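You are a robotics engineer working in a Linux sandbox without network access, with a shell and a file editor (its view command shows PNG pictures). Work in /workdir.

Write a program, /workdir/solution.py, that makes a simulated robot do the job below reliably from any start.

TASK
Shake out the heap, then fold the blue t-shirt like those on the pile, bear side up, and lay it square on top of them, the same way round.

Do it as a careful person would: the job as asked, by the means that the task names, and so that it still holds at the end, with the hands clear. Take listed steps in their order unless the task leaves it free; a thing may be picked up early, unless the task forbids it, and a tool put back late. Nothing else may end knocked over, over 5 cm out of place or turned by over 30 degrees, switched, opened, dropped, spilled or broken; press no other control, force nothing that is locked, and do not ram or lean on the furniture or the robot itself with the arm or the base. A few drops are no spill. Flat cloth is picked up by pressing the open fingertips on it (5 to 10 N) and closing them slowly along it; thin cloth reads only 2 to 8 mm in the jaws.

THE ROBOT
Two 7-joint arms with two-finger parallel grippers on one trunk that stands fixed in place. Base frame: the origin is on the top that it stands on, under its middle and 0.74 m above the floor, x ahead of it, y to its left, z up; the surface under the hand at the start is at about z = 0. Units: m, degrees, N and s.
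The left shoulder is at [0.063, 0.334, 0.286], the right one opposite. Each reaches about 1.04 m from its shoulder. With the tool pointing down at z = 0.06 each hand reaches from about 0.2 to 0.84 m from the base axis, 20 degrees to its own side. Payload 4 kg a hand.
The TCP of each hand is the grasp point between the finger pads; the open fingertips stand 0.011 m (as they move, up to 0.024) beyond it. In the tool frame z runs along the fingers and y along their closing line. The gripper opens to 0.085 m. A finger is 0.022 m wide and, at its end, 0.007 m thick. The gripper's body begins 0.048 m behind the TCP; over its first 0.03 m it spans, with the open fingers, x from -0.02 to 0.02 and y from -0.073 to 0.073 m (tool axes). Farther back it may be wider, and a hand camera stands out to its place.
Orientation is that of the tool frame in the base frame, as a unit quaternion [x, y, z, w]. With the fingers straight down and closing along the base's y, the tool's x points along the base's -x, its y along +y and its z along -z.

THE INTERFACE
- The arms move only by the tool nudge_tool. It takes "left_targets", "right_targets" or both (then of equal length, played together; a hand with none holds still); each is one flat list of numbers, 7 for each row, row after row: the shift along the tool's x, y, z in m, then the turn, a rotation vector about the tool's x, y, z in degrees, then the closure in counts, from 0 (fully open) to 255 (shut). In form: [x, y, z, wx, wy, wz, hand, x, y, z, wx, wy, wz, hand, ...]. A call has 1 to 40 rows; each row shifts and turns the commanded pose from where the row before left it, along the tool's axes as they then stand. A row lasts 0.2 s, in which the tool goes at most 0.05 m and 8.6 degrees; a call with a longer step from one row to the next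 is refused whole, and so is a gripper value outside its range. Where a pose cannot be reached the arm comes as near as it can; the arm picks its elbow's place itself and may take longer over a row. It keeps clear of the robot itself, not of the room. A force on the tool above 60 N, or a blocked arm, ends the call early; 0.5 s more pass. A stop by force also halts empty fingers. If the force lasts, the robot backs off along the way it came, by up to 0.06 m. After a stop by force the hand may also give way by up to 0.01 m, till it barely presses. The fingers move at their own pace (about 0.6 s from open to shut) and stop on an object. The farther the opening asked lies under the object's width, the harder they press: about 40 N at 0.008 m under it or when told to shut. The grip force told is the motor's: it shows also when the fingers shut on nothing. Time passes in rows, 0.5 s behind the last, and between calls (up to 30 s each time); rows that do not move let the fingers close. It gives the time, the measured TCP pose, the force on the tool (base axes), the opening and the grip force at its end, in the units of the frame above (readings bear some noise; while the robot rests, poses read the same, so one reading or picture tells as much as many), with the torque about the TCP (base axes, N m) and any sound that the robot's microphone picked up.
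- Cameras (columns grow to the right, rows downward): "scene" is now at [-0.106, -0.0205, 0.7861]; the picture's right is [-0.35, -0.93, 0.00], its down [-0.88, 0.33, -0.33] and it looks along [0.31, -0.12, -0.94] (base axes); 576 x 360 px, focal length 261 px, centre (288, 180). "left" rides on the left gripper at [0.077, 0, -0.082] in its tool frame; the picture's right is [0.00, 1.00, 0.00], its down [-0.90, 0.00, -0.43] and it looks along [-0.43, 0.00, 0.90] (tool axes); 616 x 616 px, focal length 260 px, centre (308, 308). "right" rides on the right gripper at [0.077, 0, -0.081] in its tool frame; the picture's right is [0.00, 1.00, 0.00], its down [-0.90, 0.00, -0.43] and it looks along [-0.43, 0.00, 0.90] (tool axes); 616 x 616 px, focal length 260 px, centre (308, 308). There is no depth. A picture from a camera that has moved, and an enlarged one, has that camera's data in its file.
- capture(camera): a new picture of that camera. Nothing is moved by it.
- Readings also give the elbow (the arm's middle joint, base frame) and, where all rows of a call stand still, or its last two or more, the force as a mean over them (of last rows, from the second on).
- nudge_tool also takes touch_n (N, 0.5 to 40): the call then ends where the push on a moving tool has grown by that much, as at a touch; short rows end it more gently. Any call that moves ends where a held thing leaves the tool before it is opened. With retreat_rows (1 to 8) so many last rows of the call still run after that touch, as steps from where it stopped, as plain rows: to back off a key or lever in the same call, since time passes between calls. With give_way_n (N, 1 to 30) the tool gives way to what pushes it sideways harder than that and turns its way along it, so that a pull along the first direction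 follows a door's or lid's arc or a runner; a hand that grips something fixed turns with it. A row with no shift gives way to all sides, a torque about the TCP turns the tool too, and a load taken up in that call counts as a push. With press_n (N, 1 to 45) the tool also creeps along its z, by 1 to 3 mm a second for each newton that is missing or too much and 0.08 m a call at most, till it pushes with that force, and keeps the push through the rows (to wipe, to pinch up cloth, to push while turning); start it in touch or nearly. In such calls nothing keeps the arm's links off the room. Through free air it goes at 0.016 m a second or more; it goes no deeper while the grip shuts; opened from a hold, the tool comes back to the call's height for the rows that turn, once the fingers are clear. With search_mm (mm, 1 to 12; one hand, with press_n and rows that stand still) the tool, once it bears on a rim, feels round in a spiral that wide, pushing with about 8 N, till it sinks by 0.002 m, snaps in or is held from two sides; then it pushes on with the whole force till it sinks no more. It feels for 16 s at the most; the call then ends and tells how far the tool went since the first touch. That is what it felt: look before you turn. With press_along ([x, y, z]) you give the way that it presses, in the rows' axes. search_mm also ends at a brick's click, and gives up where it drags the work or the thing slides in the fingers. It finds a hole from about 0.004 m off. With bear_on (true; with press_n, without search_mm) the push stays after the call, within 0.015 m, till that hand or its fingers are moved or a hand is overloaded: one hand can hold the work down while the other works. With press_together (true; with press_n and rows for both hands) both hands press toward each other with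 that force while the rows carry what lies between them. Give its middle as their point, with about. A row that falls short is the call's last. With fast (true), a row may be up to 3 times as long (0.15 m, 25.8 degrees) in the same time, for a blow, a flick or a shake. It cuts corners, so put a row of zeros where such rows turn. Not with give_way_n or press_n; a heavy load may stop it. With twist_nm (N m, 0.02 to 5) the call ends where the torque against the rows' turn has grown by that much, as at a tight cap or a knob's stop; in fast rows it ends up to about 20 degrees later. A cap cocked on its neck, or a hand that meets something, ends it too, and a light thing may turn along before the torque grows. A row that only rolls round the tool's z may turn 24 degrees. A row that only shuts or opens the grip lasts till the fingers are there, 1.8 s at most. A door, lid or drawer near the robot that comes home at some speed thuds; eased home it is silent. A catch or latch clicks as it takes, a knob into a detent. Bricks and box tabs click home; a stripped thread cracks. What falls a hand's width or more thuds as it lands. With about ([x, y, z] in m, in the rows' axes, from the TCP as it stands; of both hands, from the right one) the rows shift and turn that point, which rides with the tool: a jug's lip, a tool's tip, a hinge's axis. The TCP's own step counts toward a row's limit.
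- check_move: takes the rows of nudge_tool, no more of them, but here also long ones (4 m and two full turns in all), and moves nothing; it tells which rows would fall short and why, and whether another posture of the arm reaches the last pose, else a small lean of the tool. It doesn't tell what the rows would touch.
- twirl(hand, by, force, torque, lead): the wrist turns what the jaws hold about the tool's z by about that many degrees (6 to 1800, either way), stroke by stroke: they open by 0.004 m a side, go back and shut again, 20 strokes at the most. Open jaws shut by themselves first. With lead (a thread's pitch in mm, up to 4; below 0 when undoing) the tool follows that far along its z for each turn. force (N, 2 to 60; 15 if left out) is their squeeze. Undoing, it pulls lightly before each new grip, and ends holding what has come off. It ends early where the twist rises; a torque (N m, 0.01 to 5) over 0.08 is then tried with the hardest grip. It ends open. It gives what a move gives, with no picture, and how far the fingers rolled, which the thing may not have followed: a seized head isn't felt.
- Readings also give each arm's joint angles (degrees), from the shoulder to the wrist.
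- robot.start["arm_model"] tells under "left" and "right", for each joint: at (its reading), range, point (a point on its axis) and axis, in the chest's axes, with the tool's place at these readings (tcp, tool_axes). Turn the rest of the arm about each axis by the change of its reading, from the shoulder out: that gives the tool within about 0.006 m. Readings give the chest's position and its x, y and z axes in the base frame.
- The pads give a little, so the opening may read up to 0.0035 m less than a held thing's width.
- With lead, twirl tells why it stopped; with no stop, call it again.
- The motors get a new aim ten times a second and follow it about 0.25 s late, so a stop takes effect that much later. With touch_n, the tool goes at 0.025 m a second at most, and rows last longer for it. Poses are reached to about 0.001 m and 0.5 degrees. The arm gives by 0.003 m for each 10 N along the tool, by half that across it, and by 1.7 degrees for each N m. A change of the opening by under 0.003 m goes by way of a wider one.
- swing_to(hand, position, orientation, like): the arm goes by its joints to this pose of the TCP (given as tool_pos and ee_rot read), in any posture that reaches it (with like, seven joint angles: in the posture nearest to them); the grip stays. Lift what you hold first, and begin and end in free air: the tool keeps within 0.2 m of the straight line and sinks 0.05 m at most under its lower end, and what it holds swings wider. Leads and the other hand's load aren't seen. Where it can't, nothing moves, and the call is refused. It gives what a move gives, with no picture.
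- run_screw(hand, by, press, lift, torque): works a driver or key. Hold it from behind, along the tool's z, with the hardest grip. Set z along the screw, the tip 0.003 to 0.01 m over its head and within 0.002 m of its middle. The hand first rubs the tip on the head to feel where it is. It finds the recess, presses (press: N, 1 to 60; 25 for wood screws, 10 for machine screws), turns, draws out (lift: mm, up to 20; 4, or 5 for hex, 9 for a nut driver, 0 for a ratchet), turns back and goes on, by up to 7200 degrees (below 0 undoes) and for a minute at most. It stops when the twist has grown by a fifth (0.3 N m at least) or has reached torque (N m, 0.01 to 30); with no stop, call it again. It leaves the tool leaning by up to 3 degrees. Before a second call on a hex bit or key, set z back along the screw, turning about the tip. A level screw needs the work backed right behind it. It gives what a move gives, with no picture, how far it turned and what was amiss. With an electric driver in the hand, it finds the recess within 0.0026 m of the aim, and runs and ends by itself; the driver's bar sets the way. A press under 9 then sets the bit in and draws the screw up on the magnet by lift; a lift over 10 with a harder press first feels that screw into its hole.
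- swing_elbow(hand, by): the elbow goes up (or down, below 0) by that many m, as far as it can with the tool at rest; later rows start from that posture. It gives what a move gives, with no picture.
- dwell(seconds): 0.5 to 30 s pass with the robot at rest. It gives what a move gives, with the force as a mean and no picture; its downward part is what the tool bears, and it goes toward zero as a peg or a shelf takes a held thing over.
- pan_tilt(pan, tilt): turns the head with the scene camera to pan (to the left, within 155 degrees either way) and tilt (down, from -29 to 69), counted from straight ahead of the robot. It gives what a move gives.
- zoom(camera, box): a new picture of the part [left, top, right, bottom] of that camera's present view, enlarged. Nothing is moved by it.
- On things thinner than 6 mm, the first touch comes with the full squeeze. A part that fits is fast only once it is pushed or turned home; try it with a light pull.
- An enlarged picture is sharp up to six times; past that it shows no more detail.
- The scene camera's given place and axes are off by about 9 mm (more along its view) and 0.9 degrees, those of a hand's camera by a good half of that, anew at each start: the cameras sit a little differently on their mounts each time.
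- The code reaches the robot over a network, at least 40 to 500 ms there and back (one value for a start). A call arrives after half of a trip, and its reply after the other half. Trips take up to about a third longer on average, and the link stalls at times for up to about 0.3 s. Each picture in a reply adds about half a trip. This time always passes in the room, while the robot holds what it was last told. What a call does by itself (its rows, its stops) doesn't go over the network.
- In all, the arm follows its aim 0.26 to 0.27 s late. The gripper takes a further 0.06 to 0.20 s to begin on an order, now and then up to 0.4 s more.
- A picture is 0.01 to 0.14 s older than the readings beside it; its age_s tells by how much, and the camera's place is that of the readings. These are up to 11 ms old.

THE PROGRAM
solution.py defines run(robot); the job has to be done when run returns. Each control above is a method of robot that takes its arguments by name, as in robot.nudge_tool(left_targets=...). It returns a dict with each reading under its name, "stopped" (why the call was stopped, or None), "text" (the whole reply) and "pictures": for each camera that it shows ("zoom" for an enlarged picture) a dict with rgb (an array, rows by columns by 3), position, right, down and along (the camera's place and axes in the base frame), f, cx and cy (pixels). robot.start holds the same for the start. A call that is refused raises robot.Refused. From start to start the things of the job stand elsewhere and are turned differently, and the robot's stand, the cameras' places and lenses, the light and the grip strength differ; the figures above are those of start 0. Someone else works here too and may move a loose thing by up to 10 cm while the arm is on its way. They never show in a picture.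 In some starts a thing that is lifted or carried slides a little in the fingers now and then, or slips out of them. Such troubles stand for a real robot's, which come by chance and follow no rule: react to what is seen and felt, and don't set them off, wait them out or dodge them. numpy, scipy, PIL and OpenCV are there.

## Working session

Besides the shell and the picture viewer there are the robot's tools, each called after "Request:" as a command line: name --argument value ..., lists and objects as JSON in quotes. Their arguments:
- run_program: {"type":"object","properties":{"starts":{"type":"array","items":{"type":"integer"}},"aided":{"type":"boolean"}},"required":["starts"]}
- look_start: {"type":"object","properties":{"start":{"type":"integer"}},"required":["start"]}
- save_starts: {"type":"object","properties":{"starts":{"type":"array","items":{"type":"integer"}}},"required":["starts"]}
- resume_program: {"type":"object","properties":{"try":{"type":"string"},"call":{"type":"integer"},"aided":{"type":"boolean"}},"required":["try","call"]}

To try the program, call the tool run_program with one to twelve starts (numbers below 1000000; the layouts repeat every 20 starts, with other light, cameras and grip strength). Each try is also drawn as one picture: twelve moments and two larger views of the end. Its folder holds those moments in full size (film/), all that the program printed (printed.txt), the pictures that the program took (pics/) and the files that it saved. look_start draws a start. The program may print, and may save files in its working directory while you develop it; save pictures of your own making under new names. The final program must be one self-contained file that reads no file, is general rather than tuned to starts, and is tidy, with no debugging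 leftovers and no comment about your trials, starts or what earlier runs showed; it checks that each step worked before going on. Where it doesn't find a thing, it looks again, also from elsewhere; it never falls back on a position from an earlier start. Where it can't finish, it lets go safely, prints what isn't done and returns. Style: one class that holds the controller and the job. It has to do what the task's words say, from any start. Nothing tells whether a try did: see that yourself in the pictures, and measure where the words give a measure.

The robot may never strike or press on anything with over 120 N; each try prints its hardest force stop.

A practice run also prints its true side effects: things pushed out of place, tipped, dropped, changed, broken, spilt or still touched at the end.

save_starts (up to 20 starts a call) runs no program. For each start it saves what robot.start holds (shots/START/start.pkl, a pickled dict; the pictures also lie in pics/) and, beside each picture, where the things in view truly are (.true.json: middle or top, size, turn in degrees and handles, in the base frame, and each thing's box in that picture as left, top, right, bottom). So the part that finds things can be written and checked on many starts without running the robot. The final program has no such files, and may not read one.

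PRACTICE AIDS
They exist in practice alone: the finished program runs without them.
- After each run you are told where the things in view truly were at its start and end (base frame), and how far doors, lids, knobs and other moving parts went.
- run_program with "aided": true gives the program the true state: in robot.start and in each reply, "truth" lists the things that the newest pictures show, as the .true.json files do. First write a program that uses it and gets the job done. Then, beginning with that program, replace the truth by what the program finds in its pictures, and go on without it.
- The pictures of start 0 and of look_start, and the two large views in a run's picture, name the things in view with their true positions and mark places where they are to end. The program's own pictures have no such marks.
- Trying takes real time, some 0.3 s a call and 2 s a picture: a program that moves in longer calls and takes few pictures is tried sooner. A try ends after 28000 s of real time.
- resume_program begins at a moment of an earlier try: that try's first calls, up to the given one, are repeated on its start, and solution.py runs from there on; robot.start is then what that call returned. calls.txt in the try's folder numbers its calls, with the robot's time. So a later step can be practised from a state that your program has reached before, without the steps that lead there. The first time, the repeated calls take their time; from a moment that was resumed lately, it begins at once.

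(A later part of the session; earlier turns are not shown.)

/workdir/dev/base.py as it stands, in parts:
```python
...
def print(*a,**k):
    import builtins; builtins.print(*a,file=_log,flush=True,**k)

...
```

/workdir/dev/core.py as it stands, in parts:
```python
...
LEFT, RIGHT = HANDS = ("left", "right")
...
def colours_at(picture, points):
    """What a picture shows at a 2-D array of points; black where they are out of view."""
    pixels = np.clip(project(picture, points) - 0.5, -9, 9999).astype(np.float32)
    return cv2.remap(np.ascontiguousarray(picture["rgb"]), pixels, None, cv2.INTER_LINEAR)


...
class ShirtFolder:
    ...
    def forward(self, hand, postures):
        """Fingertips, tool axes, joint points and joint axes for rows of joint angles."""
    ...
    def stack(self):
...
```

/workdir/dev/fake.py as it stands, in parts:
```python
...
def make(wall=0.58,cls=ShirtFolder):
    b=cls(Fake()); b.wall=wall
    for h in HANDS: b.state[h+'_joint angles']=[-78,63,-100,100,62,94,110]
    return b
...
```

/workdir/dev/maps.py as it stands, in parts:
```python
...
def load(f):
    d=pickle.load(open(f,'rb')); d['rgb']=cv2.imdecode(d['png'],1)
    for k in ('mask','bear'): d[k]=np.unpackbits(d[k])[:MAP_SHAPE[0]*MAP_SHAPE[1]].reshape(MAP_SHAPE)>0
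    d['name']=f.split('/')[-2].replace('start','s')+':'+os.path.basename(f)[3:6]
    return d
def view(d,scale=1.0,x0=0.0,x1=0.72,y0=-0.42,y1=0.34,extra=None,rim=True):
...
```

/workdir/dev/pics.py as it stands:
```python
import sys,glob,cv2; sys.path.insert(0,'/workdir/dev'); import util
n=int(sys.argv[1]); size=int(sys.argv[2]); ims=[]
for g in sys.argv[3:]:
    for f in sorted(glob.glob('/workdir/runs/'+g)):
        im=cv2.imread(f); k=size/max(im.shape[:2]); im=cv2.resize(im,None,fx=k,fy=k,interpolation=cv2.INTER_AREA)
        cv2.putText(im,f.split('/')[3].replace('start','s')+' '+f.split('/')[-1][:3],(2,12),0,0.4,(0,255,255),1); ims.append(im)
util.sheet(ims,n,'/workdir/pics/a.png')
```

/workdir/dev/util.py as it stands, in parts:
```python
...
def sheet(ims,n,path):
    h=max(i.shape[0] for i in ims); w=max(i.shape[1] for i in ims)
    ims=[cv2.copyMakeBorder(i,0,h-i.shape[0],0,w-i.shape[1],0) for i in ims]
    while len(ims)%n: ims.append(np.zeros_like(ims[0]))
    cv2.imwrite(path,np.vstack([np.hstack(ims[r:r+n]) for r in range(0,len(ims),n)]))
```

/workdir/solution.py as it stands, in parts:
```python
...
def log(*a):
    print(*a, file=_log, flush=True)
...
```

```bash
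cd /workdir; cat > dev/notes.sh <<'E'
#!/bin/bash
# notes, stops and pinch widths of all tries of a run
for d in /workdir/runs/$1_start*; do echo "== $(basename $d)"; python3 - $d "${2:-.}" <<'P'
import sys,re
out=[];n=0
for l in open(sys.argv[1]+'/log.txt'):
    m=re.match(r'\[(\d+)\]',l)
    if m: n=m.group(1)
    if 'NOTE' in l:
        t=re.sub(r'np.float\d+','',l.split('NOTE')[1].strip()); t=re.sub(r'(\d\.\d{3})\d+',r'\1',t); t=re.sub(r'\s+',' ',t)
        if t.startswith('calibration'): t='cal %.1f'%max(abs(float(x)) for x in t.split('] [')[1].strip(' ]').split())
        out.append(f'{n}:'+t[:110])
    elif 'STOP' in l and 'as was asked' not in l: out.append(f'{n}:STOP '+l.split('STOP')[1][:70])
    elif 'nudge_tool' in l and ' pinch' in l:
        w=[float(x) for x in re.findall(r' w (\S+)',l)]
        if max(w)<0.025: out.append(f'{n}:w'+'/'.join('%.1f'%(1000*x) for x in w))
print(' | '.join(o for o in out if re.search(sys.argv[2],o)))
P
done
E
chmod +x dev/notes.sh; dev/notes.sh 019
```

```text
== 019_start0
17:lane 0.64 -0.01 | 42:cal 0.6 | 47:pile [ 0.074 -0.558] 10.153 [0.21 0.178] | 50:pile [ 0.07 -0.557] 9.948 [0.207 0.178] | 55:trouble the arms have no room for the next move | 57:trouble the arms have no room for the next move | 58:trouble the arms have no room for the next move | 64:w3.2 | 76:w7.1/3.0 | 82:hanging 0.405 0.292 0.0 | 99:w2.0/3.3 | 105:hanging 0.443 0.348 0.0 | 121:w3.1/3.4 | 127:hanging 0.293 0.426 0.0 | 147:w4.0/8.5 | 153:hanging 0.269 0.49 0.0 | 164:sleeves {'left': ((0.292), (0.212)), 'right': ((0.328), (0.214))} | 171:w4.3/0.0
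== 019_start1
32:lane 0.578 -0.024 | 56:cal 0.6 | 61:pile [-0.005 -0.566] -21.778 [0.226 0.188] | 64:pile [-0.007 -0.565] -21.647 [0.221 0.187] | 75:w4.1 | 90:w8.0/8.7 | 96:hanging 0.396 0.268 0.000 | 114:w4.8/3.8 | 120:hanging 0.415 0.34 0.0 | 137:w4.4/3.6 | 139:STOP  stopped in row 6 (left hand): the held thing left the tool; the comma | 139:trouble the left hand holds no cloth | 153:w3.3 | 168:w4.1/5.7 | 174:hanging 0.420 0.258 0.002 | 193:w7.4/3.6 | 199:hanging 0.453 0.364 0.0 | 216:w3.2/2.2 | 222:hanging 0.299 0.444 0.008 | 253:w3.3/3.9 | 255:trouble the right hand holds no cloth | 267:w6.9 | 288:w7.2/4.2 | 290:STOP  stopped in row 8 (left hand): the held thing left the tool; the comma | 290:trouble the left hand holds no cloth | 301:w8.1 | 316:w3.8/4.7 | 322:hanging 0.409 0.348 0.004 | 340:w3.2/3.2 | 346:hanging 0.435 0.29 0.0 | 363:w7.9/3.9 | 369:hanging 0.280 0.386 0.006 | 403:w4.8/2.5 | 407:trouble the left hand holds no cloth
== 019_start12
14:lane 0.556 -0.014 | 39:cal 0.5 | 44:pile [ 0.005 -0.569] -1.224 [0.212 0.177] | 47:pile [-0. -0.57] -0.777 [0.206 0.175] | 59:w4.2 | 73:w7.7/4.2 | 79:hanging 0.454 0.272 0.004 | 95:w8.5/3.2 | 101:hanging 0.440 0.268 0.0 | 117:w6.9/6.9 | 123:hanging 0.289 0.412 0.008 | 156:w7.7/6.8 | 162:hanging 0.283 0.49 0.0 | 173:sleeves {'left': ((0.331), (0.193)), 'right': ((0.333), (0.187))} | 181:w3.5/2.9 | 202:w2.6/7.1 | 225:w4.3/1.9 | 246:w6.3/2.4 | 254:pile [-0.002 -0.57 ] -1.468 [0.206 0.175] | 260:packet (0.435, -0.086) (0.290, 0.235) 88.508 | 270:w4.0 | 279:stacked ((-0.003), (-0.009)) -22.548 [0.258 0.233]
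== 019_start14
22:lane 0.682 -0.01 | 46:cal 0.4 | 51:pile [ 0.198 -0.532] -2.092 [0.212 0.181] | 54:pile [ 0.199 -0.53 ] -2.117 [0.213 0.18 ] | 64:w6.0 | 78:w7.2/6.6 | 84:hanging 0.477 0.262 0.0 | 97:w6.2/3.3 | 99:STOP  stopped in row 9 (left hand): the held thing left the tool; the comma | 99:trouble the left hand holds no cloth | 108:w6.1 | 120:w1.8/7.4 | 126:hanging 0.487 0.372 0.0 | 141:w2.7/3.5 | 147:hanging 0.439 0.332 0.0 | 168:w3.3/2.1 | 174:hanging 0.289 0.444 0.0 | 183:sleeves {'left': ((0.315), (0.223)), 'right': ((0.309), (0.179))} | 192:w1.9/6.4 | 213:w4.8/3.2 | 233:w4.5/3.0 | 248:w2.7/2.1 | 257:pile [ 0.198 -0.53 ] -2.062 [0.212 0.181] | 263:packet (0.530, -0.025) (0.198, 0.210) 86.475 | 267:w7.5
== 019_start19
21:lane 0.64 -0.01 | 44:cal 0.6 | 49:pile [ 0.042 -0.554] 12.798 [0.221 0.186] | 52:pile [ 0.038 -0.554] 12.307 [0.217 0.184] | 62:w8.2 | 75:w8.0/3.3 | 81:hanging 0.448 0.24 0.0 | 96:w4.1/3.6 | 102:hanging 0.442 0.346 0.0 | 118:w3.8/3.7 | 124:hanging 0.272 0.404 0.0 | 142:w8.0/8.0 | 148:hanging 0.288 0.434 0.0 | 158:sleeves {'left': ((0.322), (0.212)), 'right': ((0.309), (0.228))} | 165:w2.4/2.5 | 189:w1.6/4.6 | 209:w2.1/1.8
== 019_start2
15:lane 0.73 -0.060 | 46:cal 0.7 | 51:pile [ 0.254 -0.597] 20.865 [0.219 0.187] | 54:pile [ 0.254 -0.596] 20.763 [0.219 0.187] | 71:w4.1 | 85:w6.8/7.7 | 91:hanging 0.440 0.124 0.0 | 104:w0.0/6.7 | 104:trouble the left hand holds no cloth | 115:w6.6/7.1 | 121:hanging 0.479 0.192 0.001 | 130:w6.3 | 143:w6.3/6.4 | 145:STOP  stopped in row 9 (left hand): the held thing left the tool; the comma | 145:trouble the left hand holds no cloth | 158:w7.6 | 171:w9.3/6.5 | 177:hanging 0.343 0.192 0.0 | 190:w3.8/4.0 | 196:hanging 0.442 0.278 0.0 | 210:w6.9/7.2 | 216:hanging 0.284 0.438 0.0 | 230:w8.0/6.9 | 236:hanging 0.268 0.44 0.0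 | 243:sleeves {'left': ((0.255), (0.189)), 'right': ((0.295), (0.189))} | 251:w2.5/1.9 | 270:w3.3/2.2 | 291:w2.4/6.0 | 317:w1.9/2.8 | 332:pile [ 0.254 -0.596] 20.778 [0.219 0.188] | 345:packet (0.363, -0.033) (0.225, 0.245) 87.998 | 351:w0.0
== 019_start3
14:lane 0.738 -0.060 | 42:cal 0.7 | 47:pile [ 0.244 -0.612] -29.130 [0.216 0.184] | 50:pile [ 0.245 -0.613] -29.385 [0.218 0.184] | 67:w4.0 | 85:w4.9/3.3 | 91:hanging 0.441 0.328 0.0 | 105:w3.4/6.0 | 111:hanging 0.285 0.38 0.006 | 135:w7.4/6.6 | 141:hanging 0.258 0.348 0.0 | 149:sleeves {'left': ((0.276), (0.204)), 'right': ((0.357), (0.157))} | 159:w2.2/4.1 | 183:w2.3/3.1 | 202:w4.4/1.8 | 221:w4.1/0.0
== 019_start4
23:lane 0.586 -0.012 | 48:cal 0.6 | 53:pile [ 0.033 -0.59 ] -19.436 [0.218 0.182] | 56:pile [ 0.03 -0.59] -19.434 [0.216 0.182] | 68:w3.8 | 83:w5.6/5.0 | 89:hanging 0.393 0.284 0.003 | 106:w7.9/3.3 | 112:hanging 0.434 0.296 0.0 | 129:w6.8/3.3 | 135:hanging 0.294 0.428 0.008 | 171:w7.8/8.1 | 172:STOP  stopped in row 4 (left hand): the held thing left the tool; the comma | 172:trouble stopped in row 4 (left hand): the held thing left the tool; the commanded pose is now the measured one | 192:w6.6/6.9 | 198:hanging 0.267 0.498 0.0 | 209:sleeves {'left': ((0.318), (0.182)), 'right': ((0.283), (0.207))} | 221:w4.4/6.4 | 240:w2.7/7.9 | 265:w7.1/2.1 | 282:STOP  stopped (left hand): the force on the tool passed its limit at 88 N ( | 289:w6.4/2.4 | 301:pile [ 0.031 -0.59 ] -19.713 [0.216 0.183] | 310:packet (0.426, -0.027) (0.197, 0.220) 84.121 | 316:w8.0
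== 019_start7
21:lane 0.58 -0.01 | 47:cal 0.5 | 52:pile [-0.024 -0.578] 16.047 [0.218 0.181] | 55:pile [-0.032 -0.578] 15.335 [0.209 0.179] | 67:w4.5 | 81:w6.6/3.2 | 87:hanging 0.447 0.352 0.0 | 104:w2.5/2.5 | 110:hanging 0.292 0.398 0.007 | 139:w4.4/4.8 | 141:STOP  stopped in row 5 (left hand): the held thing left the tool; the comma | 141:trouble the left hand holds no cloth | 155:w3.6 | 176:w4.9/6.3 | 178:trouble the left hand holds no cloth | 189:w5.5 | 202:w6.8/7.4 | 204:STOP  stopped in row 10 (left hand): the held thing left the tool; the comm | 204:trouble the left hand holds no cloth | 215:w6.9 | 228:w7.6/6.0 | 234:hanging 0.427 0.274 0.0 | 249:w4.1/6.4 | 251:trouble the right hand holds no cloth | 262:w4.8 | 277:w5.6/6.5 | 279:STOP  stopped in row 9 (left hand): the held thing left the tool; the comma | 279:trouble the left hand holds no cloth | 293:w4.0 | 308:w2.7/5.9 | 314:hanging 0.433 0.29 0.0 | 331:w4.1/5.4 | 333:STOP  stopped in row 7 (left hand): the held thing left the tool; the comma | 333:trouble the left hand holds no cloth
== 019_start8
18:lane 0.608 -0.01 | 43:cal 0.6 | 48:pile [ 0.076 -0.577] -8.235 [0.221 0.185] | 51:pile [ 0.074 -0.576] -8.427 [0.218 0.185] | 61:w4.2 | 74:w7.7/2.1 | 80:hanging 0.418 0.286 0.0 | 96:w2.3/3.2 | 102:hanging 0.458 0.318 0.0 | 118:w3.7/3.6 | 124:hanging 0.277 0.378 0.0 | 133:sleeves {'left': ((0.294), (0.204)), 'right': ((0.320), (0.208))} | 140:w4.6/1.9 | 158:w2.5/5.1 | 178:w3.4/2.5 | 194:w3.2/2.9 | 203:pile [ 0.074 -0.576] -8.518 [0.218 0.185] | 208:packet (0.467, 0.018) (0.198, 0.215) 3.853 | 214:w5.0
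```

```bash
cd /workdir && grep -n -B7 -A3 "88 N" runs/019_start4/log.txt | cut -c1-420; cat > dev/m2.py <<'E'
# maps from the sleeves note on (or a call range): m2.py SCALE COLS RUN [from to] [starts]
import sys,re; sys.path.insert(0,'/workdir/dev')
from maps import *
scale,cols,run=float(sys.argv[1]),int(sys.argv[2]),sys.argv[3]; mode=sys.argv[4]; ims=[]
for d in ([f'/workdir/runs/{run}_start{s}' for s in sys.argv[5:]] or sorted(glob.glob(f'/workdir/runs/{run}_start*'))):
    n=0; first=None; looks=set()
    for l in open(d+'/log.txt'):
        m=re.match(r'\[(\d+)\]',l)
        if m:
            n=int(m.group(1))
            if 'zoom' in l: looks.add(n)
        if 'NOTE sleeves' in l and first is None: first=n
    fs=sorted(glob.glob(d+'/map*.pkl'),key=lambda f:int(re.findall(r'map(\d+)',f)[0])); num=lambda f:int(re.findall(r'map(\d+)',f)[0])
    if mode=='fold': fs=[f for f in fs if first and num(f)>=first and num(f) in looks]
    else: fs=[f for f in fs if num(f)<(first or 9999) and num(f) in looks][1:]
    row=[]
    for f in fs:
        D=load(f); w=min(D['wall'],0.69); row.append(view(D,scale,w-0.52,w+0.0,-0.34,0.28,rim=False))
    row=[cv2.resize(r,(int(310*scale),int(260*scale))) for r in row]
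    if row: ims+=row+[0*row[0]]*(-len(row)%cols)
util.sheet(ims,cols,'/workdir/pics/a.png')
E
python3 dev/m2.py 0.95 5 019 fold
```

```text
360-[277] swing_elbow real 0.9 t=688.0 approach<pinch<take_edges<fold | r [0.1464, -0.0794, 0.1259] w 0.0166 F [-0.1, -0.9, 0.1] q [-26, 90, -93, 131, 49, 54, 48] m 0.029
361-   route 4 cpu 0.34
362-[278] swing_to real 2.2 t=691.1 approach<pinch | l [0.475, 0.6925, 0.2117] w 0.0165 F [-0.1, 0.4, -0.2] q [-92, 70, -103, 111, -85, -73, 78] m 0.062 dq 1
363-[279] swing_to real 2.3 t=693.9 approach<pinch | l [0.4971, 0.7604, 0.3266] w 0.0165 F [0.1, -0.2, 0.2] q [-105, 75, -104, 120, -48, -52, 86] m 0.057 dq 5
364-[280] swing_to real 3.6 t=698.8 approach<pinch | l [0.4315, 0.7318, 0.4721] w 0.0165 F [0.0, -0.3, -0.2] q [-122, 62, -88, 130, 29, -43, 44] m 0.033 dq 61
365-   route 2 cpu 0.06
366-[281] swing_to real 1.6 t=700.5 approach<pinch | l [0.4798, 0.7143, 0.4113] w 0.0165 F [0.2, -0.1, 1.2] q [-117, 61, -85, 125, 29, -29, 48] m 0.045 dq 2
367:[282] swing_to real 2.5 t=703.4 approach<pinch STOP stopped (left hand): the force on the tool passed its limit at 88 N (the readings are from after the stop); the commanded pose is now the measured one | l [0.5252, 0.6677, 0.301] w 0.0204 F [-3.5, -0.8, 4.1] q [-109, 60, -82, 114, 26, 2, 68] m 0.033 dq 28 !! stops so far: 1, the hardest at 88 N
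368-   route 3 cpu 0.03
369:[283] swing_to real 1.9 t=706.3 approach<pinch | l [0.3884, 0.3154, 0.22] w 0.0227 F [0.7, 0.5, -0.1] q [-90, 47, -93, 126, 21, 39, 65] m 0.041 dq 1 !! stops so far: 1, the hardest at 88 N
370:[284] swing_to real 0.7 t=707.6 approach<pinch | l [0.3343, 0.2898, 0.2077] w 0.0227 F [0.3, 0.2, -0.2] q [-87, 45, -96, 129, 21, 46, 64] m 0.035 dq 0 !! stops so far: 1, the hardest at 88 N
371:[285] swing_to real 1.7 t=710.0 approach<pinch | l [0.454, 0.2319, 0.2125] w 0.0227 F [0.7, -0.9, -0.4] q [-68, 75, -86, 110, 19, 47, 70] m 0.055 dq 1 !! stops so far: 1, the hardest at 88 N
372:[286] swing_to real 2.3 t=712.6 approach<pinch | l [0.2571, 0.0817, 0.1471] w 0.0227 F [-0.1, 0.2, 0.5] q [-31, 61, -75, 121, 17, 45, 86] m 0.056 dq 0 !! stops so far: 1, the hardest at 88 N
373:[287] swing_to real 1.3 t=714.2 approach<pinch | l [0.1823, 0.0768, 0.1291] w 0.0227 F [-0.1, -0.3, 0.0] q [-18, 56, -71, 124, 16, 44, 91] m 0.037 dq 1 !! stops so far: 1, the hardest at 88 N
374:[288] nudge_tool real 3.2 t=715.9 pinch<take_edges<fold | l [0.1816, 0.0769, 0.0288] w 0.0386 F [-0.5, -0.1, 2.0] q [-11, 67, -56, 126, 27, 31, 93] m 0.042 e 0.7 | r [0.146, -0.0809, 0.0241] w 0.0384 F [-0.2, 0.1, 1.4] q [-32, 104, -77, 132, 66, 49, 55] m 0.027 e 0.6 !! stops so far: 1, the hardest at 88 N
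375:[289] nudge_tool real 13.0 t=718.3 pinch<take_edges<fold | l [0.1882, 0.0628, 0.0291] w 0.0064 F [-0.7, 2.1, 7.1] q [-9, 67, -57, 124, 27, 32, 92] m 0.048 e 2.4 | r [0.153, -0.0661, 0.0243] w 0.0024 F [-0.2, -1.6, 8.7] q [-30, 104, -77, 130, 65, 48, 55] m 0.033 e 4.6 !! stops so far: 1, the hardest at 88 N
376:[290] nudge_tool real 27.7 t=723.4 fold<fold_top | l [0.4579, 0.039, 0.0405] w 0.0042 F [-0.9, 0.4, 0.6] q [-14, 55, -46, 124, -15, -11, 47] m 0.032 e 1.6 | r [0.4698, -0.1035, 0.0392] w 0.002 F [0.2, 1.0, 0.0] q [-22, 55, -36, 128, 44, -19, -11] m 0.028 e 1.9 !! stops so far: 1, the hardest at 88 N
377:[291] nudge_tool real 32.3 t=730.4 smooth_off<fold<fold_top | l [0.4797, 0.0615, 0.0442] w 0.017 F [1.1, 0.6, 0.0] q [-17, 55, -45, 121, -14, -5, 48] m 0.019 e 2.5 | r [0.4842, -0.1287, 0.0431] w 0.0164 F [-0.2, -0.7, 0.1] q [-30, 57, -42, 126, 49, -12, -12] m 0.014 e 2.0 !! stops so far: 1, the hardest at 88 N
378-   plan room 0.013 under way True lean 10 cpu 0.02
379:[292] nudge_tool real 5.6 t=731.9 smooth_off<fold<fold_top | l [0.4795, 0.0642, 0.1406] w 0.017 F [-0.6, 0.6, 1.4] q [-32, 52, -60, 121, -10, 5, 49] m 0.013 e 2.8 | r [0.4815, -0.1313, 0.1417] w 0.0164 F [-0.1, -0.1, -0.1] q [-45, 54, -63, 128, 52, -2, -15] m 0.019 e 0.6 !! stops so far: 1, the hardest at 88 N
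380-   route 3 cpu 0.48
381:[293] swing_to real 2.0 t=735.3 approach<look_down | r [0.4423, -0.0894, 0.2385] w 0.0164 F [-0.1, -0.6, -0.2] q [-47, 58, -93, 118, 45, 34, -26] m 0.041 dq 3 !! stops so far: 1, the hardest at 88 N
382:[294] swing_to real 1.4 t=737.5 approach<look_down | r [0.4028, -0.1134, 0.3231] w 0.0164 F [-0.4, 0.8, 0.2] q [-50, 62, -114, 111, 43, 58, -36] m 0.030 dq 2 !! stops so far: 1, the hardest at 88 N
383:[295] swing_to real 1.3 t=740.2 approach<look_down | r [0.337, -0.5085, 0.1626] w 0.0164 F [0.4, 0.1, -0.3] q [-86, 38, -79, 120, 44, 60, -7] m 0.059 dq 2 !! stops so far: 1, the hardest at 88 N
384:[296] swing_to real 1.3 t=742.4 approach<look_down | r [0.2467, -0.5827, 0.1557] w 0.0164 F [-0.5, -0.1, -0.6] q [-95, 34, -72, 121, 47, 62, -2] m 0.054 dq 1 !! stops so far: 1, the hardest at 88 N
385:[297] swing_to real 2.1 t=746.1 approach<look_down | r [0.1491, -0.621, 0.1606] w 0.0164 F [0.5, 0.5, 0.5] q [-84, 33, -38, 108, 31, 76, -56] m 0.078 dq 3 !! stops so far: 1, the hardest at 88 N
386:[298] swing_to real 2.1 t=749.6 approach<look_down | r [0.0966, -0.6492, 0.2127] w 0.0164 F [0.6, 0.5, -0.4] q [-68, 31, 3, 94, 13, 87, -106] m 0.052 dq 2 !! stops so far: 1, the hardest at 88 N
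387:[299] swing_to real 2.2 t=753.5 approach<look_down | r [0.0807, -0.6775, 0.2798] w 0.0164 F [0.4, 0.1, 0.3] q [-58, 30, 32, 83, 0, 97, -149] m 0.023 dq 2 !! stops so far: 1, the hardest at 88 N
388:[300] nudge_tool real 1.5 t=755.8 look_down<find_pile<stack | r [0.0806, -0.6785, 0.2799] w 0.0851 F [0.3, -0.1, -0.8] q [-58, 30, 33, 83, 0, 97, -149] m 0.023 e 1.0 !! stops so far: 1, the hardest at 88 N
389-[301] capture real 0.9 t=755.8 capture<look_down<find_pile<stack
390-   truth {'own_corners': [[0.518, 0.0, 0.024], [0.522, -0.097, 0.015], [0.358, -0.013, 0.004], [0.374, 0.026, 0.007]], 'neck': [0.476, -0.059, 0.011], 'lies_open': 0.27, 'top_z': 0.049}
391-   NOTE pile [ 0.031 -0.59 ] -19.713745117187496 [0.216 0.183]
392:[302] swing_to real 2.2 t=759.2 park<look | l [0.4343, 0.1706, 0.1769] w 0.017 F [0.4, 0.1, 0.2] q [-52, 56, -77, 113, 19, 42, 50] m 0.037 dq 0 !! stops so far: 1, the hardest at 88 N
393:[303] swing_to real 1.9 t=761.9 park<look | l [0.4233, 0.4204, 0.1786] w 0.017 F [0.8, 0.5, -0.4] q [-71, 59, -92, 105, 46, 76, 51] m 0.077 dq 2 !! stops so far: 1, the hardest at 88 N
394:[304] swing_to real 1.1 t=763.7 park<look | l [0.3938, 0.5601, 0.2033] w 0.017 F [-0.4, -0.2, 0.4] q [-80, 61, -99, 101, 59, 92, 51] m 0.058 dq 3 !! stops so far: 1, the hardest at 88 N
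395-   route 2 cpu 0.02
396:[305] swing_to real 1.3 t=766.2 park<look | r [0.1029, -0.6772, 0.2048] w 0.0851 F [-0.6, -0.5, 0.2] q [-66, 37, 0, 88, 20, 91, -140] m 0.031 dq 4 !! stops so far: 1, the hardest at 88 N
397:[306] swing_to real 1.4 t=769.1 park<look | r [0.1861, -0.6993, 0.1498] w 0.0851 F [-0.2, 0.6, -0.2] q [-79, 46, -43, 94, 45, 88, -136] m 0.069 dq 2 !! stops so far: 1, the hardest at 88 N
398:[307] swing_to real 0.9 t=770.8 park<look | r [0.2672, -0.7095, 0.1475] w 0.0851 F [0.2, -0.2, -0.2] q [-82, 46, -57, 96, 53, 80, -128] m 0.073 dq 5 !! stops so far: 1, the hardest at 88 N
399:[308] swing_to real 1.5 t=773.2 park<look | r [0.3809, -0.58, 0.1859] w 0.0851 F [0.2, -0.1, -1.1] q [-80, 56, -89, 101, 57, 88, -114] m 0.069 dq 4 !! stops so far: 1, the hardest at 88 N
400:[309] swing_to real 0.9 t=774.5 park<look | r [0.3942, -0.5599, 0.2024] w 0.0851 F [-0.5, -0.2, 0.3] q [-80, 59, -97, 102, 58, 90, -112] m 0.063 dq 4 !! stops so far: 1, the hardest at 88 N
401-[310] zoom real 0.6 t=774.5 close_up<look<stack
402-   truth {'own_corners': [[0.518, 0.0, 0.024], [0.522, -0.097, 0.015], [0.358, -0.013, 0.004], [0.374, 0.026, 0.007]], 'neck': [0.476, -0.059, 0.011], 'lies_open': 0.27, 'top_z': 0.049}
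403-   NOTE packet (0.4263284504413605, -0.027462944388389587) (0.19726841151714325, 0.22021116316318512) 84.12178039550781
404-   route 2 cpu 0.04
405:[311] swing_to real 2.4 t=778.4 approach<pinch | r [0.389, -0.4734, 0.2122] w 0.0851 F [-0.6, 0.2, -0.8] q [-78, 66, -118, 123, 69, 92, -73] m 0.051 dq 4 !! stops so far: 1, the hardest at 88 N
406:[312] swing_to real 1.5 t=781.0 approach<pinch | r [0.4376, -0.2546, 0.1771] w 0.0851 F [0.2, -1.0, 0.6] q [-41, 66, -106, 116, 68, 86, -50] m 0.043 dq 1 !! stops so far: 1, the hardest at 88 N
407:[313] swing_to real 1.8 t=783.6 approach<pinch | r [0.3581, -0.0405, 0.1388] w 0.0851 F [-0.2, 1.0, -0.3] q [-5, 66, -95, 110, 69, 81, -28] m 0.051 dq 3 !! stops so far: 1, the hardest at 88 N
408:[314] swing_to real 0.6 t=784.8 approach<pinch | r [0.3437, -0.0214, 0.1349] w 0.0851 F [0.2, 0.5, -0.5] q [-1, 64, -92, 110, 68, 77, -24] m 0.057 dq 0 !! stops so far: 1, the hardest at 88 N
409:[315] nudge_tool real 3.2 t=786.5 pinch<take_edges<stack | r [0.3428, -0.0212, 0.0338] w 0.038 F [-0.1, 0.3, 0.7] q [1, 73, -81, 115, 80, 70, -29] m 0.031 e 1.4 !! stops so far: 1, the hardest at 88 N
410:[316] nudge_tool real 16.9 t=788.9 pinch<take_edges<stack | r [0.3601, -0.0216, 0.0321] w 0.008 F [-0.9, -0.2, 5.0] q [0, 73, -81, 112, 80, 70, -26] m 0.031 e 3.2 !! stops so far: 1, the hardest at 88 N
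411:[317] nudge_tool real 65.2 t=797.7 stack | r [0.2314, -0.7099, 0.0613] w 0.0065 F [0.0, -0.6, 0.7] q [-104, 82, -95, 110, 83, 97, 132] m 0.045 e 3.7 !! stops so far: 1, the hardest at 88 N
412:[318] nudge_tool real 33.2 t=802.0 stack | r [-0.0481, -0.5641, 0.09] w 0.0065 F [1.1, -0.6, 1.7] q [-144, 69, -91, 129, 65, 96, 86] m 0.033 e 2.0 !! stops so far: 1, the hardest at 88 N
413:[319] nudge_tool real 13.8 t=804.2 smooth_off<stack | r [-0.0783, -0.5532, 0.0919] w 0.0164 F [0.7, 0.1, 0.3] q [-150, 69, -92, 131, 66, 97, 91] m 0.030 e 4.3 !! stops so far: 1, the hardest at 88 N
414:[320] nudge_tool real 6.3 t=805.6 smooth_off<stack | r [-0.0783, -0.5524, 0.1924] w 0.0164 F [0.1, 0.5, -0.4] q [-156, 56, -102, 123, 52, 102, 102] m 0.033 e 4.6 !! stops so far: 1, the hardest at 88 N
415-   plan room 0.020 under way False lean 4 cpu 0.01
416:[321] swing_to real 2.1 t=809.8 approach<look_down | r [0.0675, -0.6683, 0.2724] w 0.0164 F [-0.9, 0.3, -0.7] q [-118, 42, -70, 86, 34, 106, 160] m 0.022 dq 1 !! stops so far: 1, the hardest at 88 N
417:[322] swing_to real 0.6 t=811.0 approach<look_down | r [0.0808, -0.677, 0.2806] w 0.0164 F [-0.1, 0.2, 0.1] q [-116, 43, -71, 84, 34, 107, 163] m 0.018 dq 2 !! stops so far: 1, the hardest at 88 N
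418:[323] nudge_tool real 1.0 t=813.2 look_down<stack | r [0.0808, -0.6765, 0.2802] w 0.0855 F [-0.4, 0.5, -0.3] q [-116, 43, -71, 84, 34, 107, 163] m 0.018 e 0.6 !! stops so far: 1, the hardest at 88 N
419-[324] capture real 0.9 t=813.2 capture<look_down<stack
420-   truth {'own_corners': [[0.183, -0.573, 0.047], [0.141, -0.682, 0.03], [-0.044, -0.559, 0.064], [0.025, -0.543, 0.071]], 'neck': [0.043, -0.628, 0.058], 'lies_open': 0.28, 'top_z': 0.1}
421-Traceback (most recent call last):
```

View /workdir/pics/a.png

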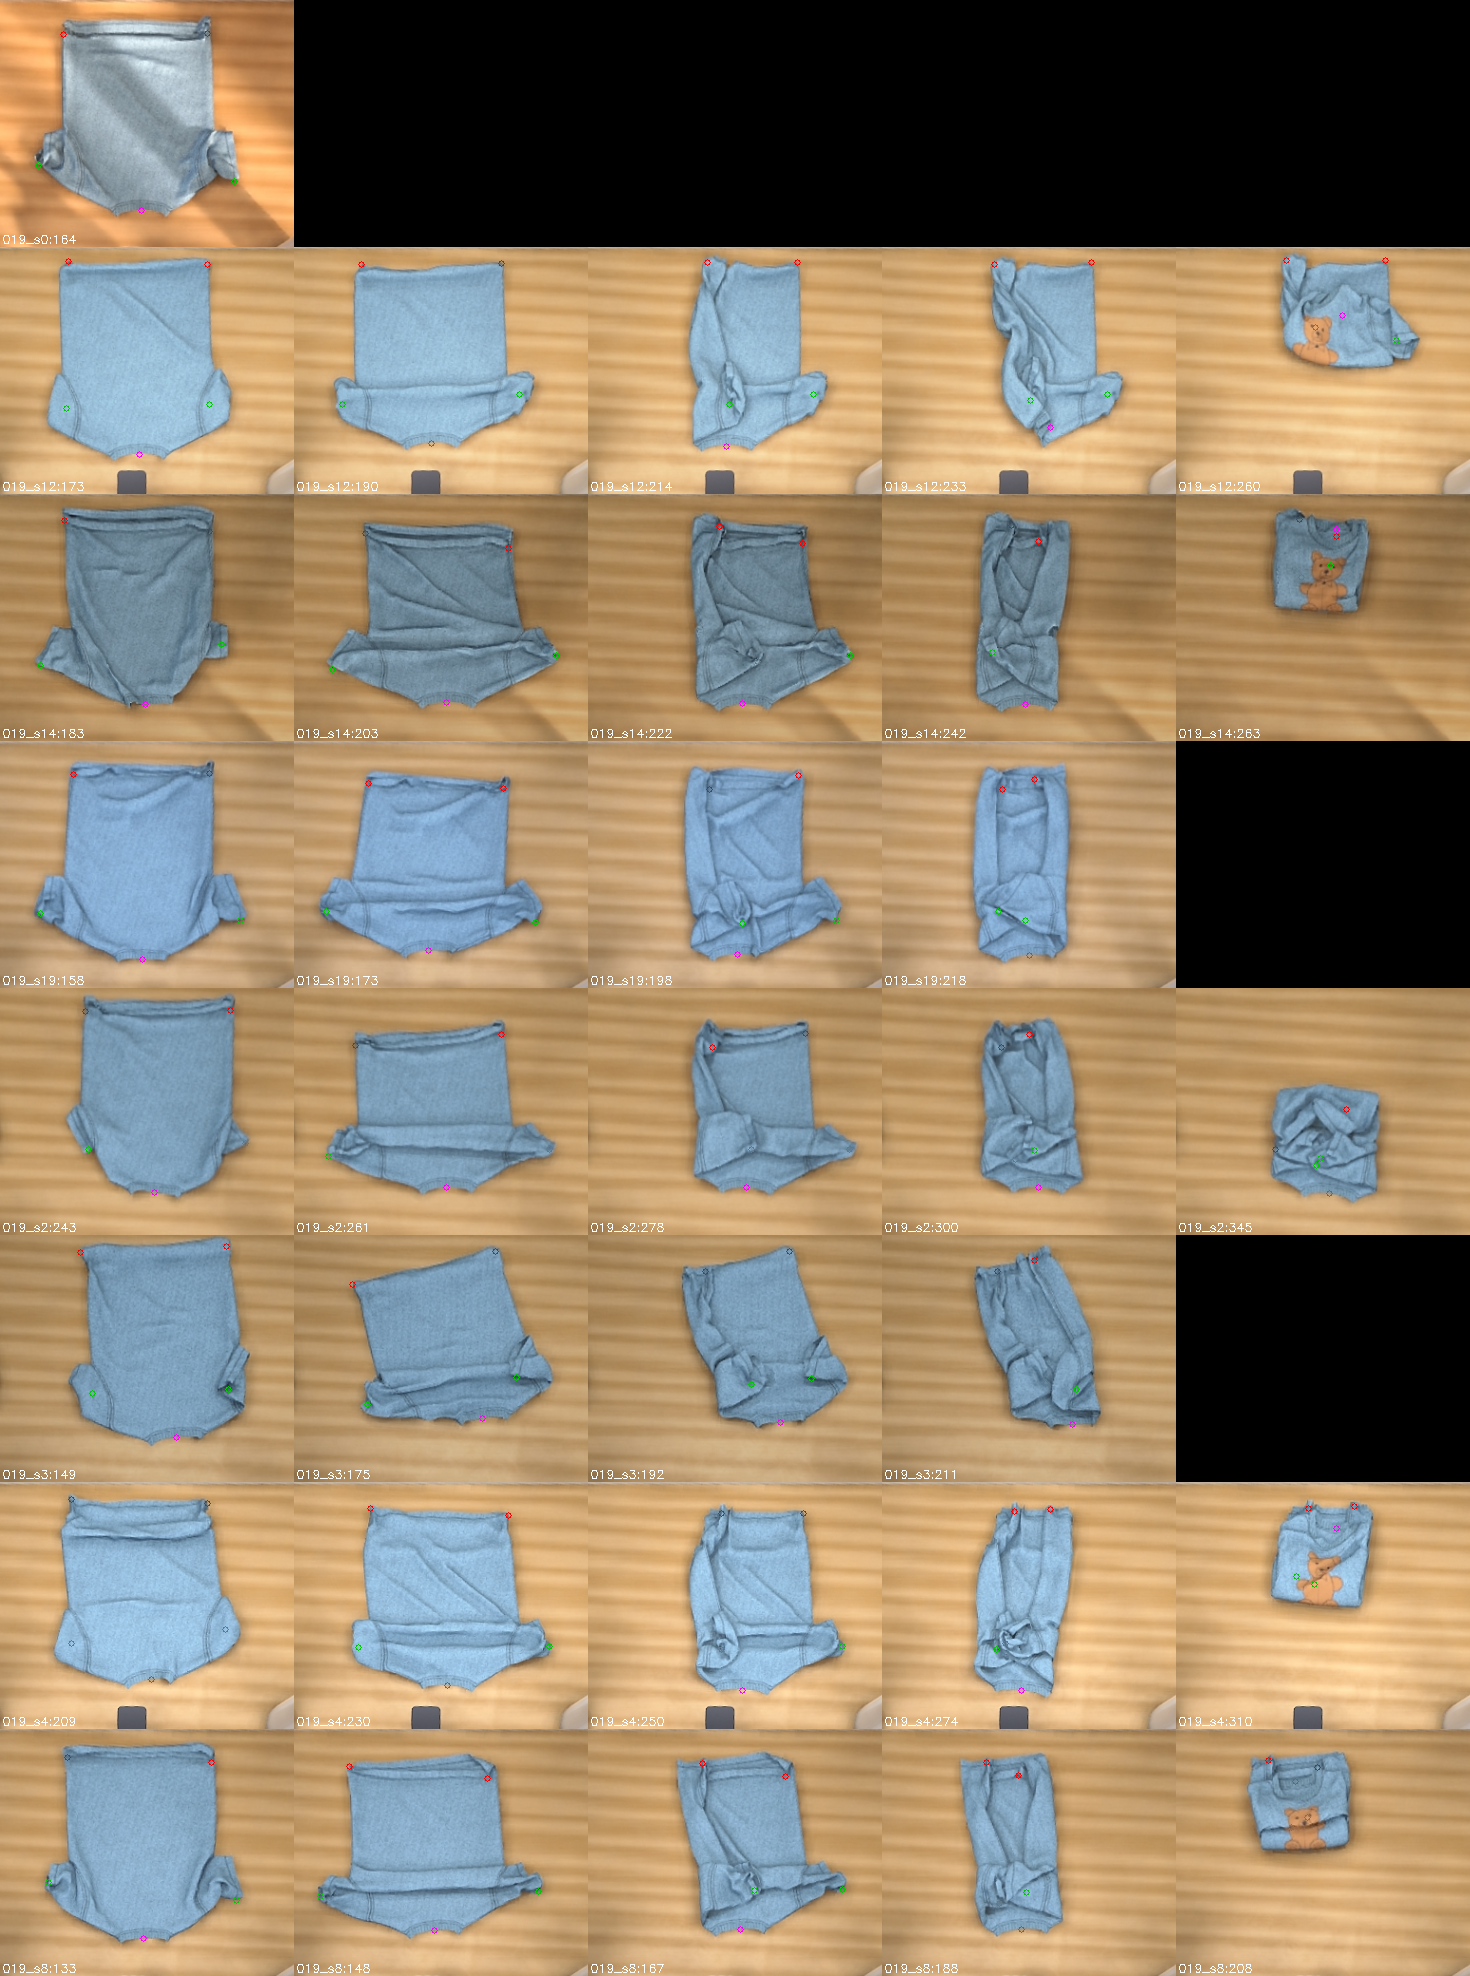

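```bash
cd /workdir && grep -h "dq [1-9][0-9]" runs/019_*/log.txt | cut -c1-190 | sed 's/real.*t=//; s/F \[[^]]*\]//' | head -20; grep -c REFUSED runs/019_*/log.txt | tr '\n' ' '; cat > /tmp/t2.py <<'E'
import sys,json,glob; sys.path.insert(0,'/workdir/dev')
from fake import *
from maps import load
for s in (0,1,2,3,4,7,8,12,14,19): print(s,load(sorted(glob.glob(f'/workdir/runs/019_start{s}/map*'))[0])['wall'],end='; ')
b=make(0.58)
Q=np.radians(np.linspace([-117,61,-85,125,29,-29,48],[-102,59,-79,104,23,30,86],7)); P=b.forward(LEFT,Q); print(); print(np.c_[P[0],P[1][:,:,2]])
f=sorted(glob.glob('/workdir/runs/019_start4/pics/*scene.json'))[1]; j=json.load(open(f)); print(j.keys())
E
python3 /tmp/t2.py; ls runs/019_start4/film; python3 dev/pics.py 2 700 '019_start4/film/10*' '019_start4/film/00*' '../shots/4/pics/*left.png' '019_start8/film/03*'
```

```text
[244] swing_to 573.4 approach<pinch | l [0.045, 0.1472, 0.5507] w 0.0249  q [-48, 41, -95, 127, -57, 91, 90] m -0.029 dq 61
[376] swing_to 927.0 park<look | r [0.1047, -0.2191, 0.5014] w 0.0248  q [28, -42, 42, 120, -40, 103, -92] m 0.030 dq 68
[239] swing_to 616.0 approach<pinch | l [0.2972, -0.0609, 0.3739] w 0.0168  q [-15, 52, -50, 116, -72, 68, 35] m 0.011 dq 47
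[162] swing_to 397.9 approach<pinch | l [0.3279, -0.0491, 0.4257] w 0.0243  q [-32, 70, -97, 111, -19, 31, -37] m 0.081 dq 20
[184] swing_to 419.0 approach<pinch | r [0.1799, 0.1318, 0.329] w 0.0168  q [-3, 85, -117, 122, 78, 42, 14] m 0.053 dq 15
[183] swing_to 458.4 approach<pinch | r [0.2396, 0.0144, 0.3953] w 0.0254  q [-35, 82, -109, 130, 23, 17, -55] m 0.031 dq 45
[235] swing_to 590.2 approach<pinch | r [0.2358, -0.1135, 0.3775] w 0.0168  q [-52, 69, -114, 116, 6, 60, 1] m 0.067 dq 20
[280] swing_to 698.8 approach<pinch | l [0.4315, 0.7318, 0.4721] w 0.0165  q [-122, 62, -88, 130, 29, -43, 44] m 0.033 dq 61
[282] swing_to 703.4 approach<pinch STOP stopped (left hand): the force on the tool passed its limit at 88 N (the readings are from after the stop); the commanded pose is now the 
runs/019_start0/log.txt:0 runs/019_start1/log.txt:1 runs/019_start12/log.txt:0 runs/019_start14/log.txt:0 runs/019_start19/log.txt:0 runs/019_start2/log.txt:0 runs/019_start3/log.txt:0 runs/019_start4/log.txt:1 runs/019_start7/log.txt:0 runs/019_start8/log.txt:0 0 0.622; 1 0.5720000000000001; 2 0.72; 3 0.722; 4 0.574; 7 0.574; 8 0.622; 12 0.5720000000000001; 14 0.672; 19 0.624; 
[[ 0.502  0.719  0.413  0.964  0.258  0.057]
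 [ 0.523  0.707  0.374  0.98   0.182 -0.074]
 [ 0.537  0.693  0.336  0.974  0.101 -0.202]
 [ 0.544  0.676  0.3    0.946  0.016 -0.323]
 [ 0.544  0.659  0.268  0.897 -0.07  -0.435]
 [ 0.537  0.64   0.24   0.83  -0.157 -0.536]
 [ 0.525  0.621  0.218  0.745 -0.242 -0.622]]
dict_keys(['position', 'right', 'down', 'along', 'f', 'cx', 'cy', 'age_s'])
00_0s.png
01_31s.png
02_70s.png
03_93s.png
04_130s.png
05_182s.png
06_257s.png
07_360s.png
08_514s.png
09_609s.png
10_713s.png
11_814s.png
```

View /workdir/pics/a.png

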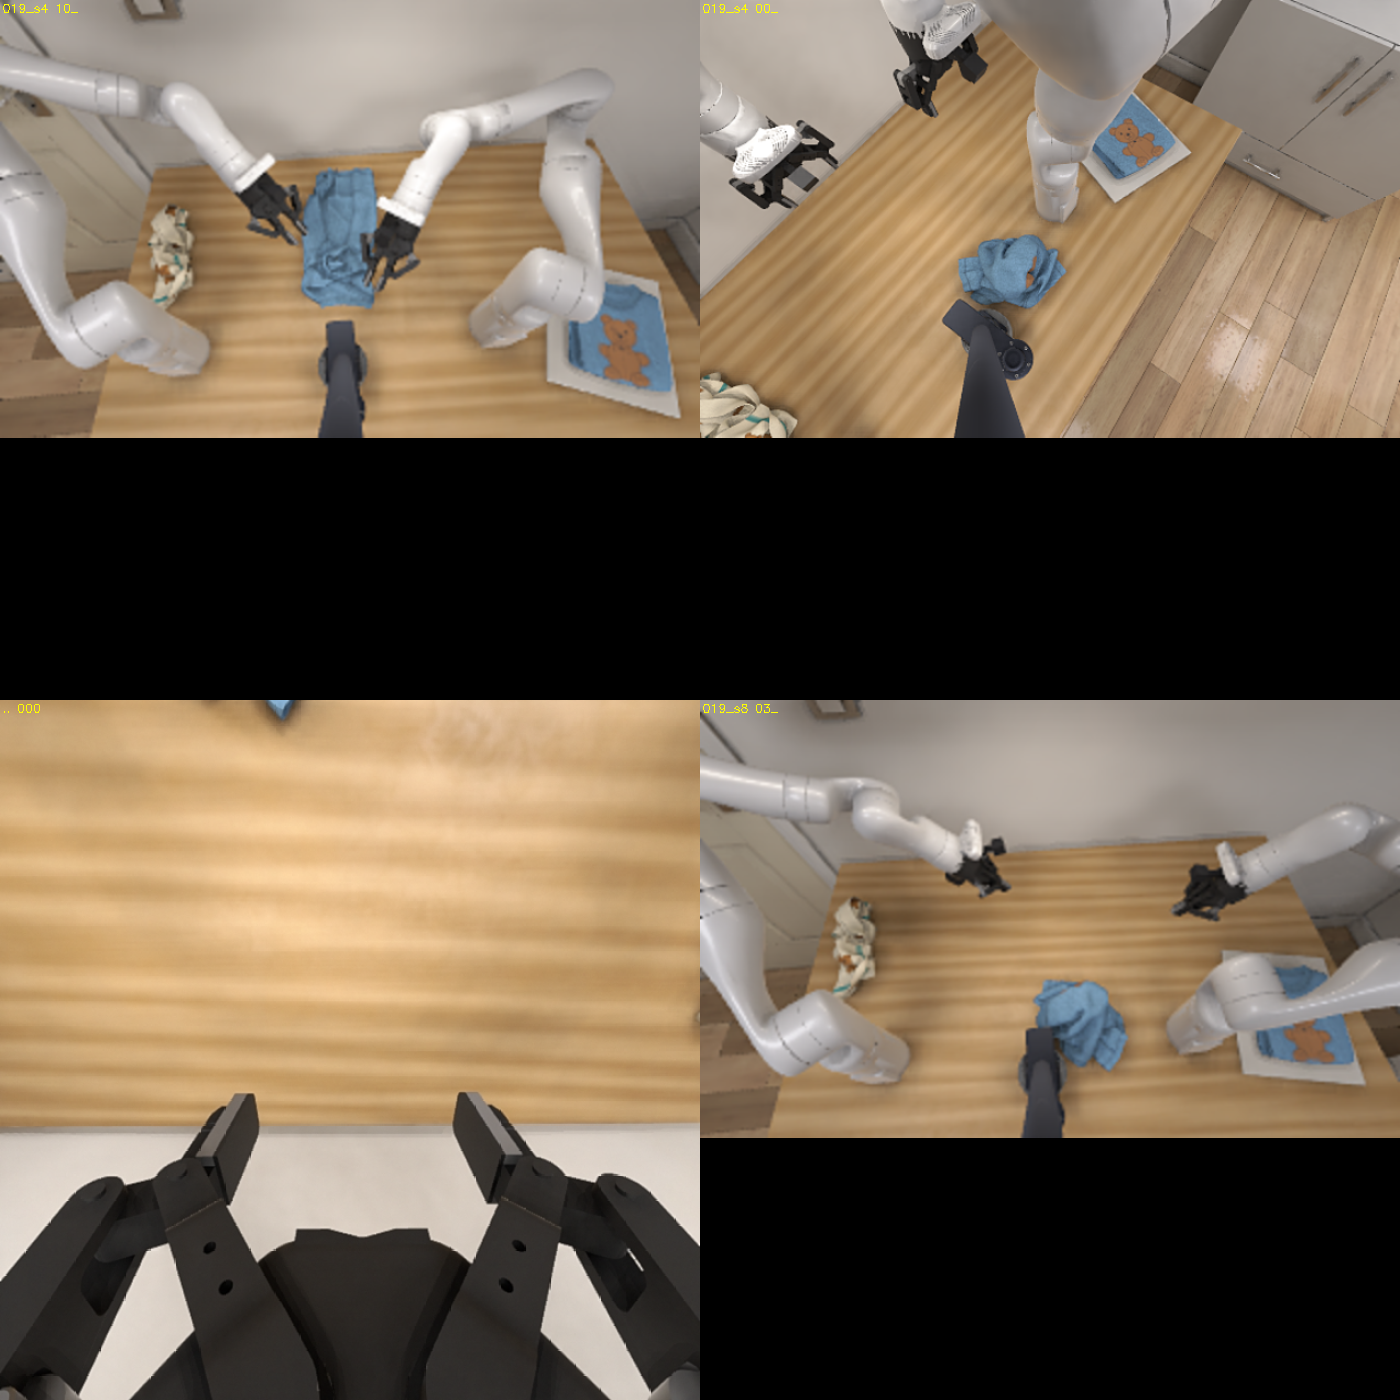

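```bash
cd /workdir && cat > /tmp/t2.py <<'E'
import sys,json,glob; sys.path.insert(0,'/workdir/dev')
from fake import *
import util
ims=[]
for t,wall in (('019_start4',.58),('004_start13',.58),('004_start0',.63),('005_start2',.73),('019_start14',.68)):
    Y,Z=np.meshgrid(np.arange(1.2,-1.2,-0.003),np.arange(0.75,-0.05,-0.003)); P=np.dstack([0*Y+wall,Y,Z]); out=np.zeros(P.shape,np.uint8); stack=[]
    for f in sorted(glob.glob(f'/workdir/runs/{t}/pics/*scene.json')):
        j={k:np.array(v) for k,v in json.load(open(f)).items()}; j['rgb']=cv2.imread(f[:-4]+'png'); c=colours_at(j,P).astype(float); c[~c.all(-1)]=np.nan; stack.append(c)
    out=np.nan_to_num(np.nanmedian(stack,0)).astype(np.uint8)
    for y in np.arange(-1,1.1,0.2): cv2.putText(out,'%.1f'%y,(int((1.2-y)/0.003)-10,260),0,0.35,(0,0,255))
    for z in np.arange(0.1,.7,0.1): cv2.putText(out,'%.1f'%z,(0,int((.75-z)/0.003)+3),0,0.35,(0,0,255))
    ims.append(out)
util.sheet(ims,2,'/workdir/pics/a.png')
E
python3 /tmp/t2.py 2>/dev/null
```

```text
(no output)
```

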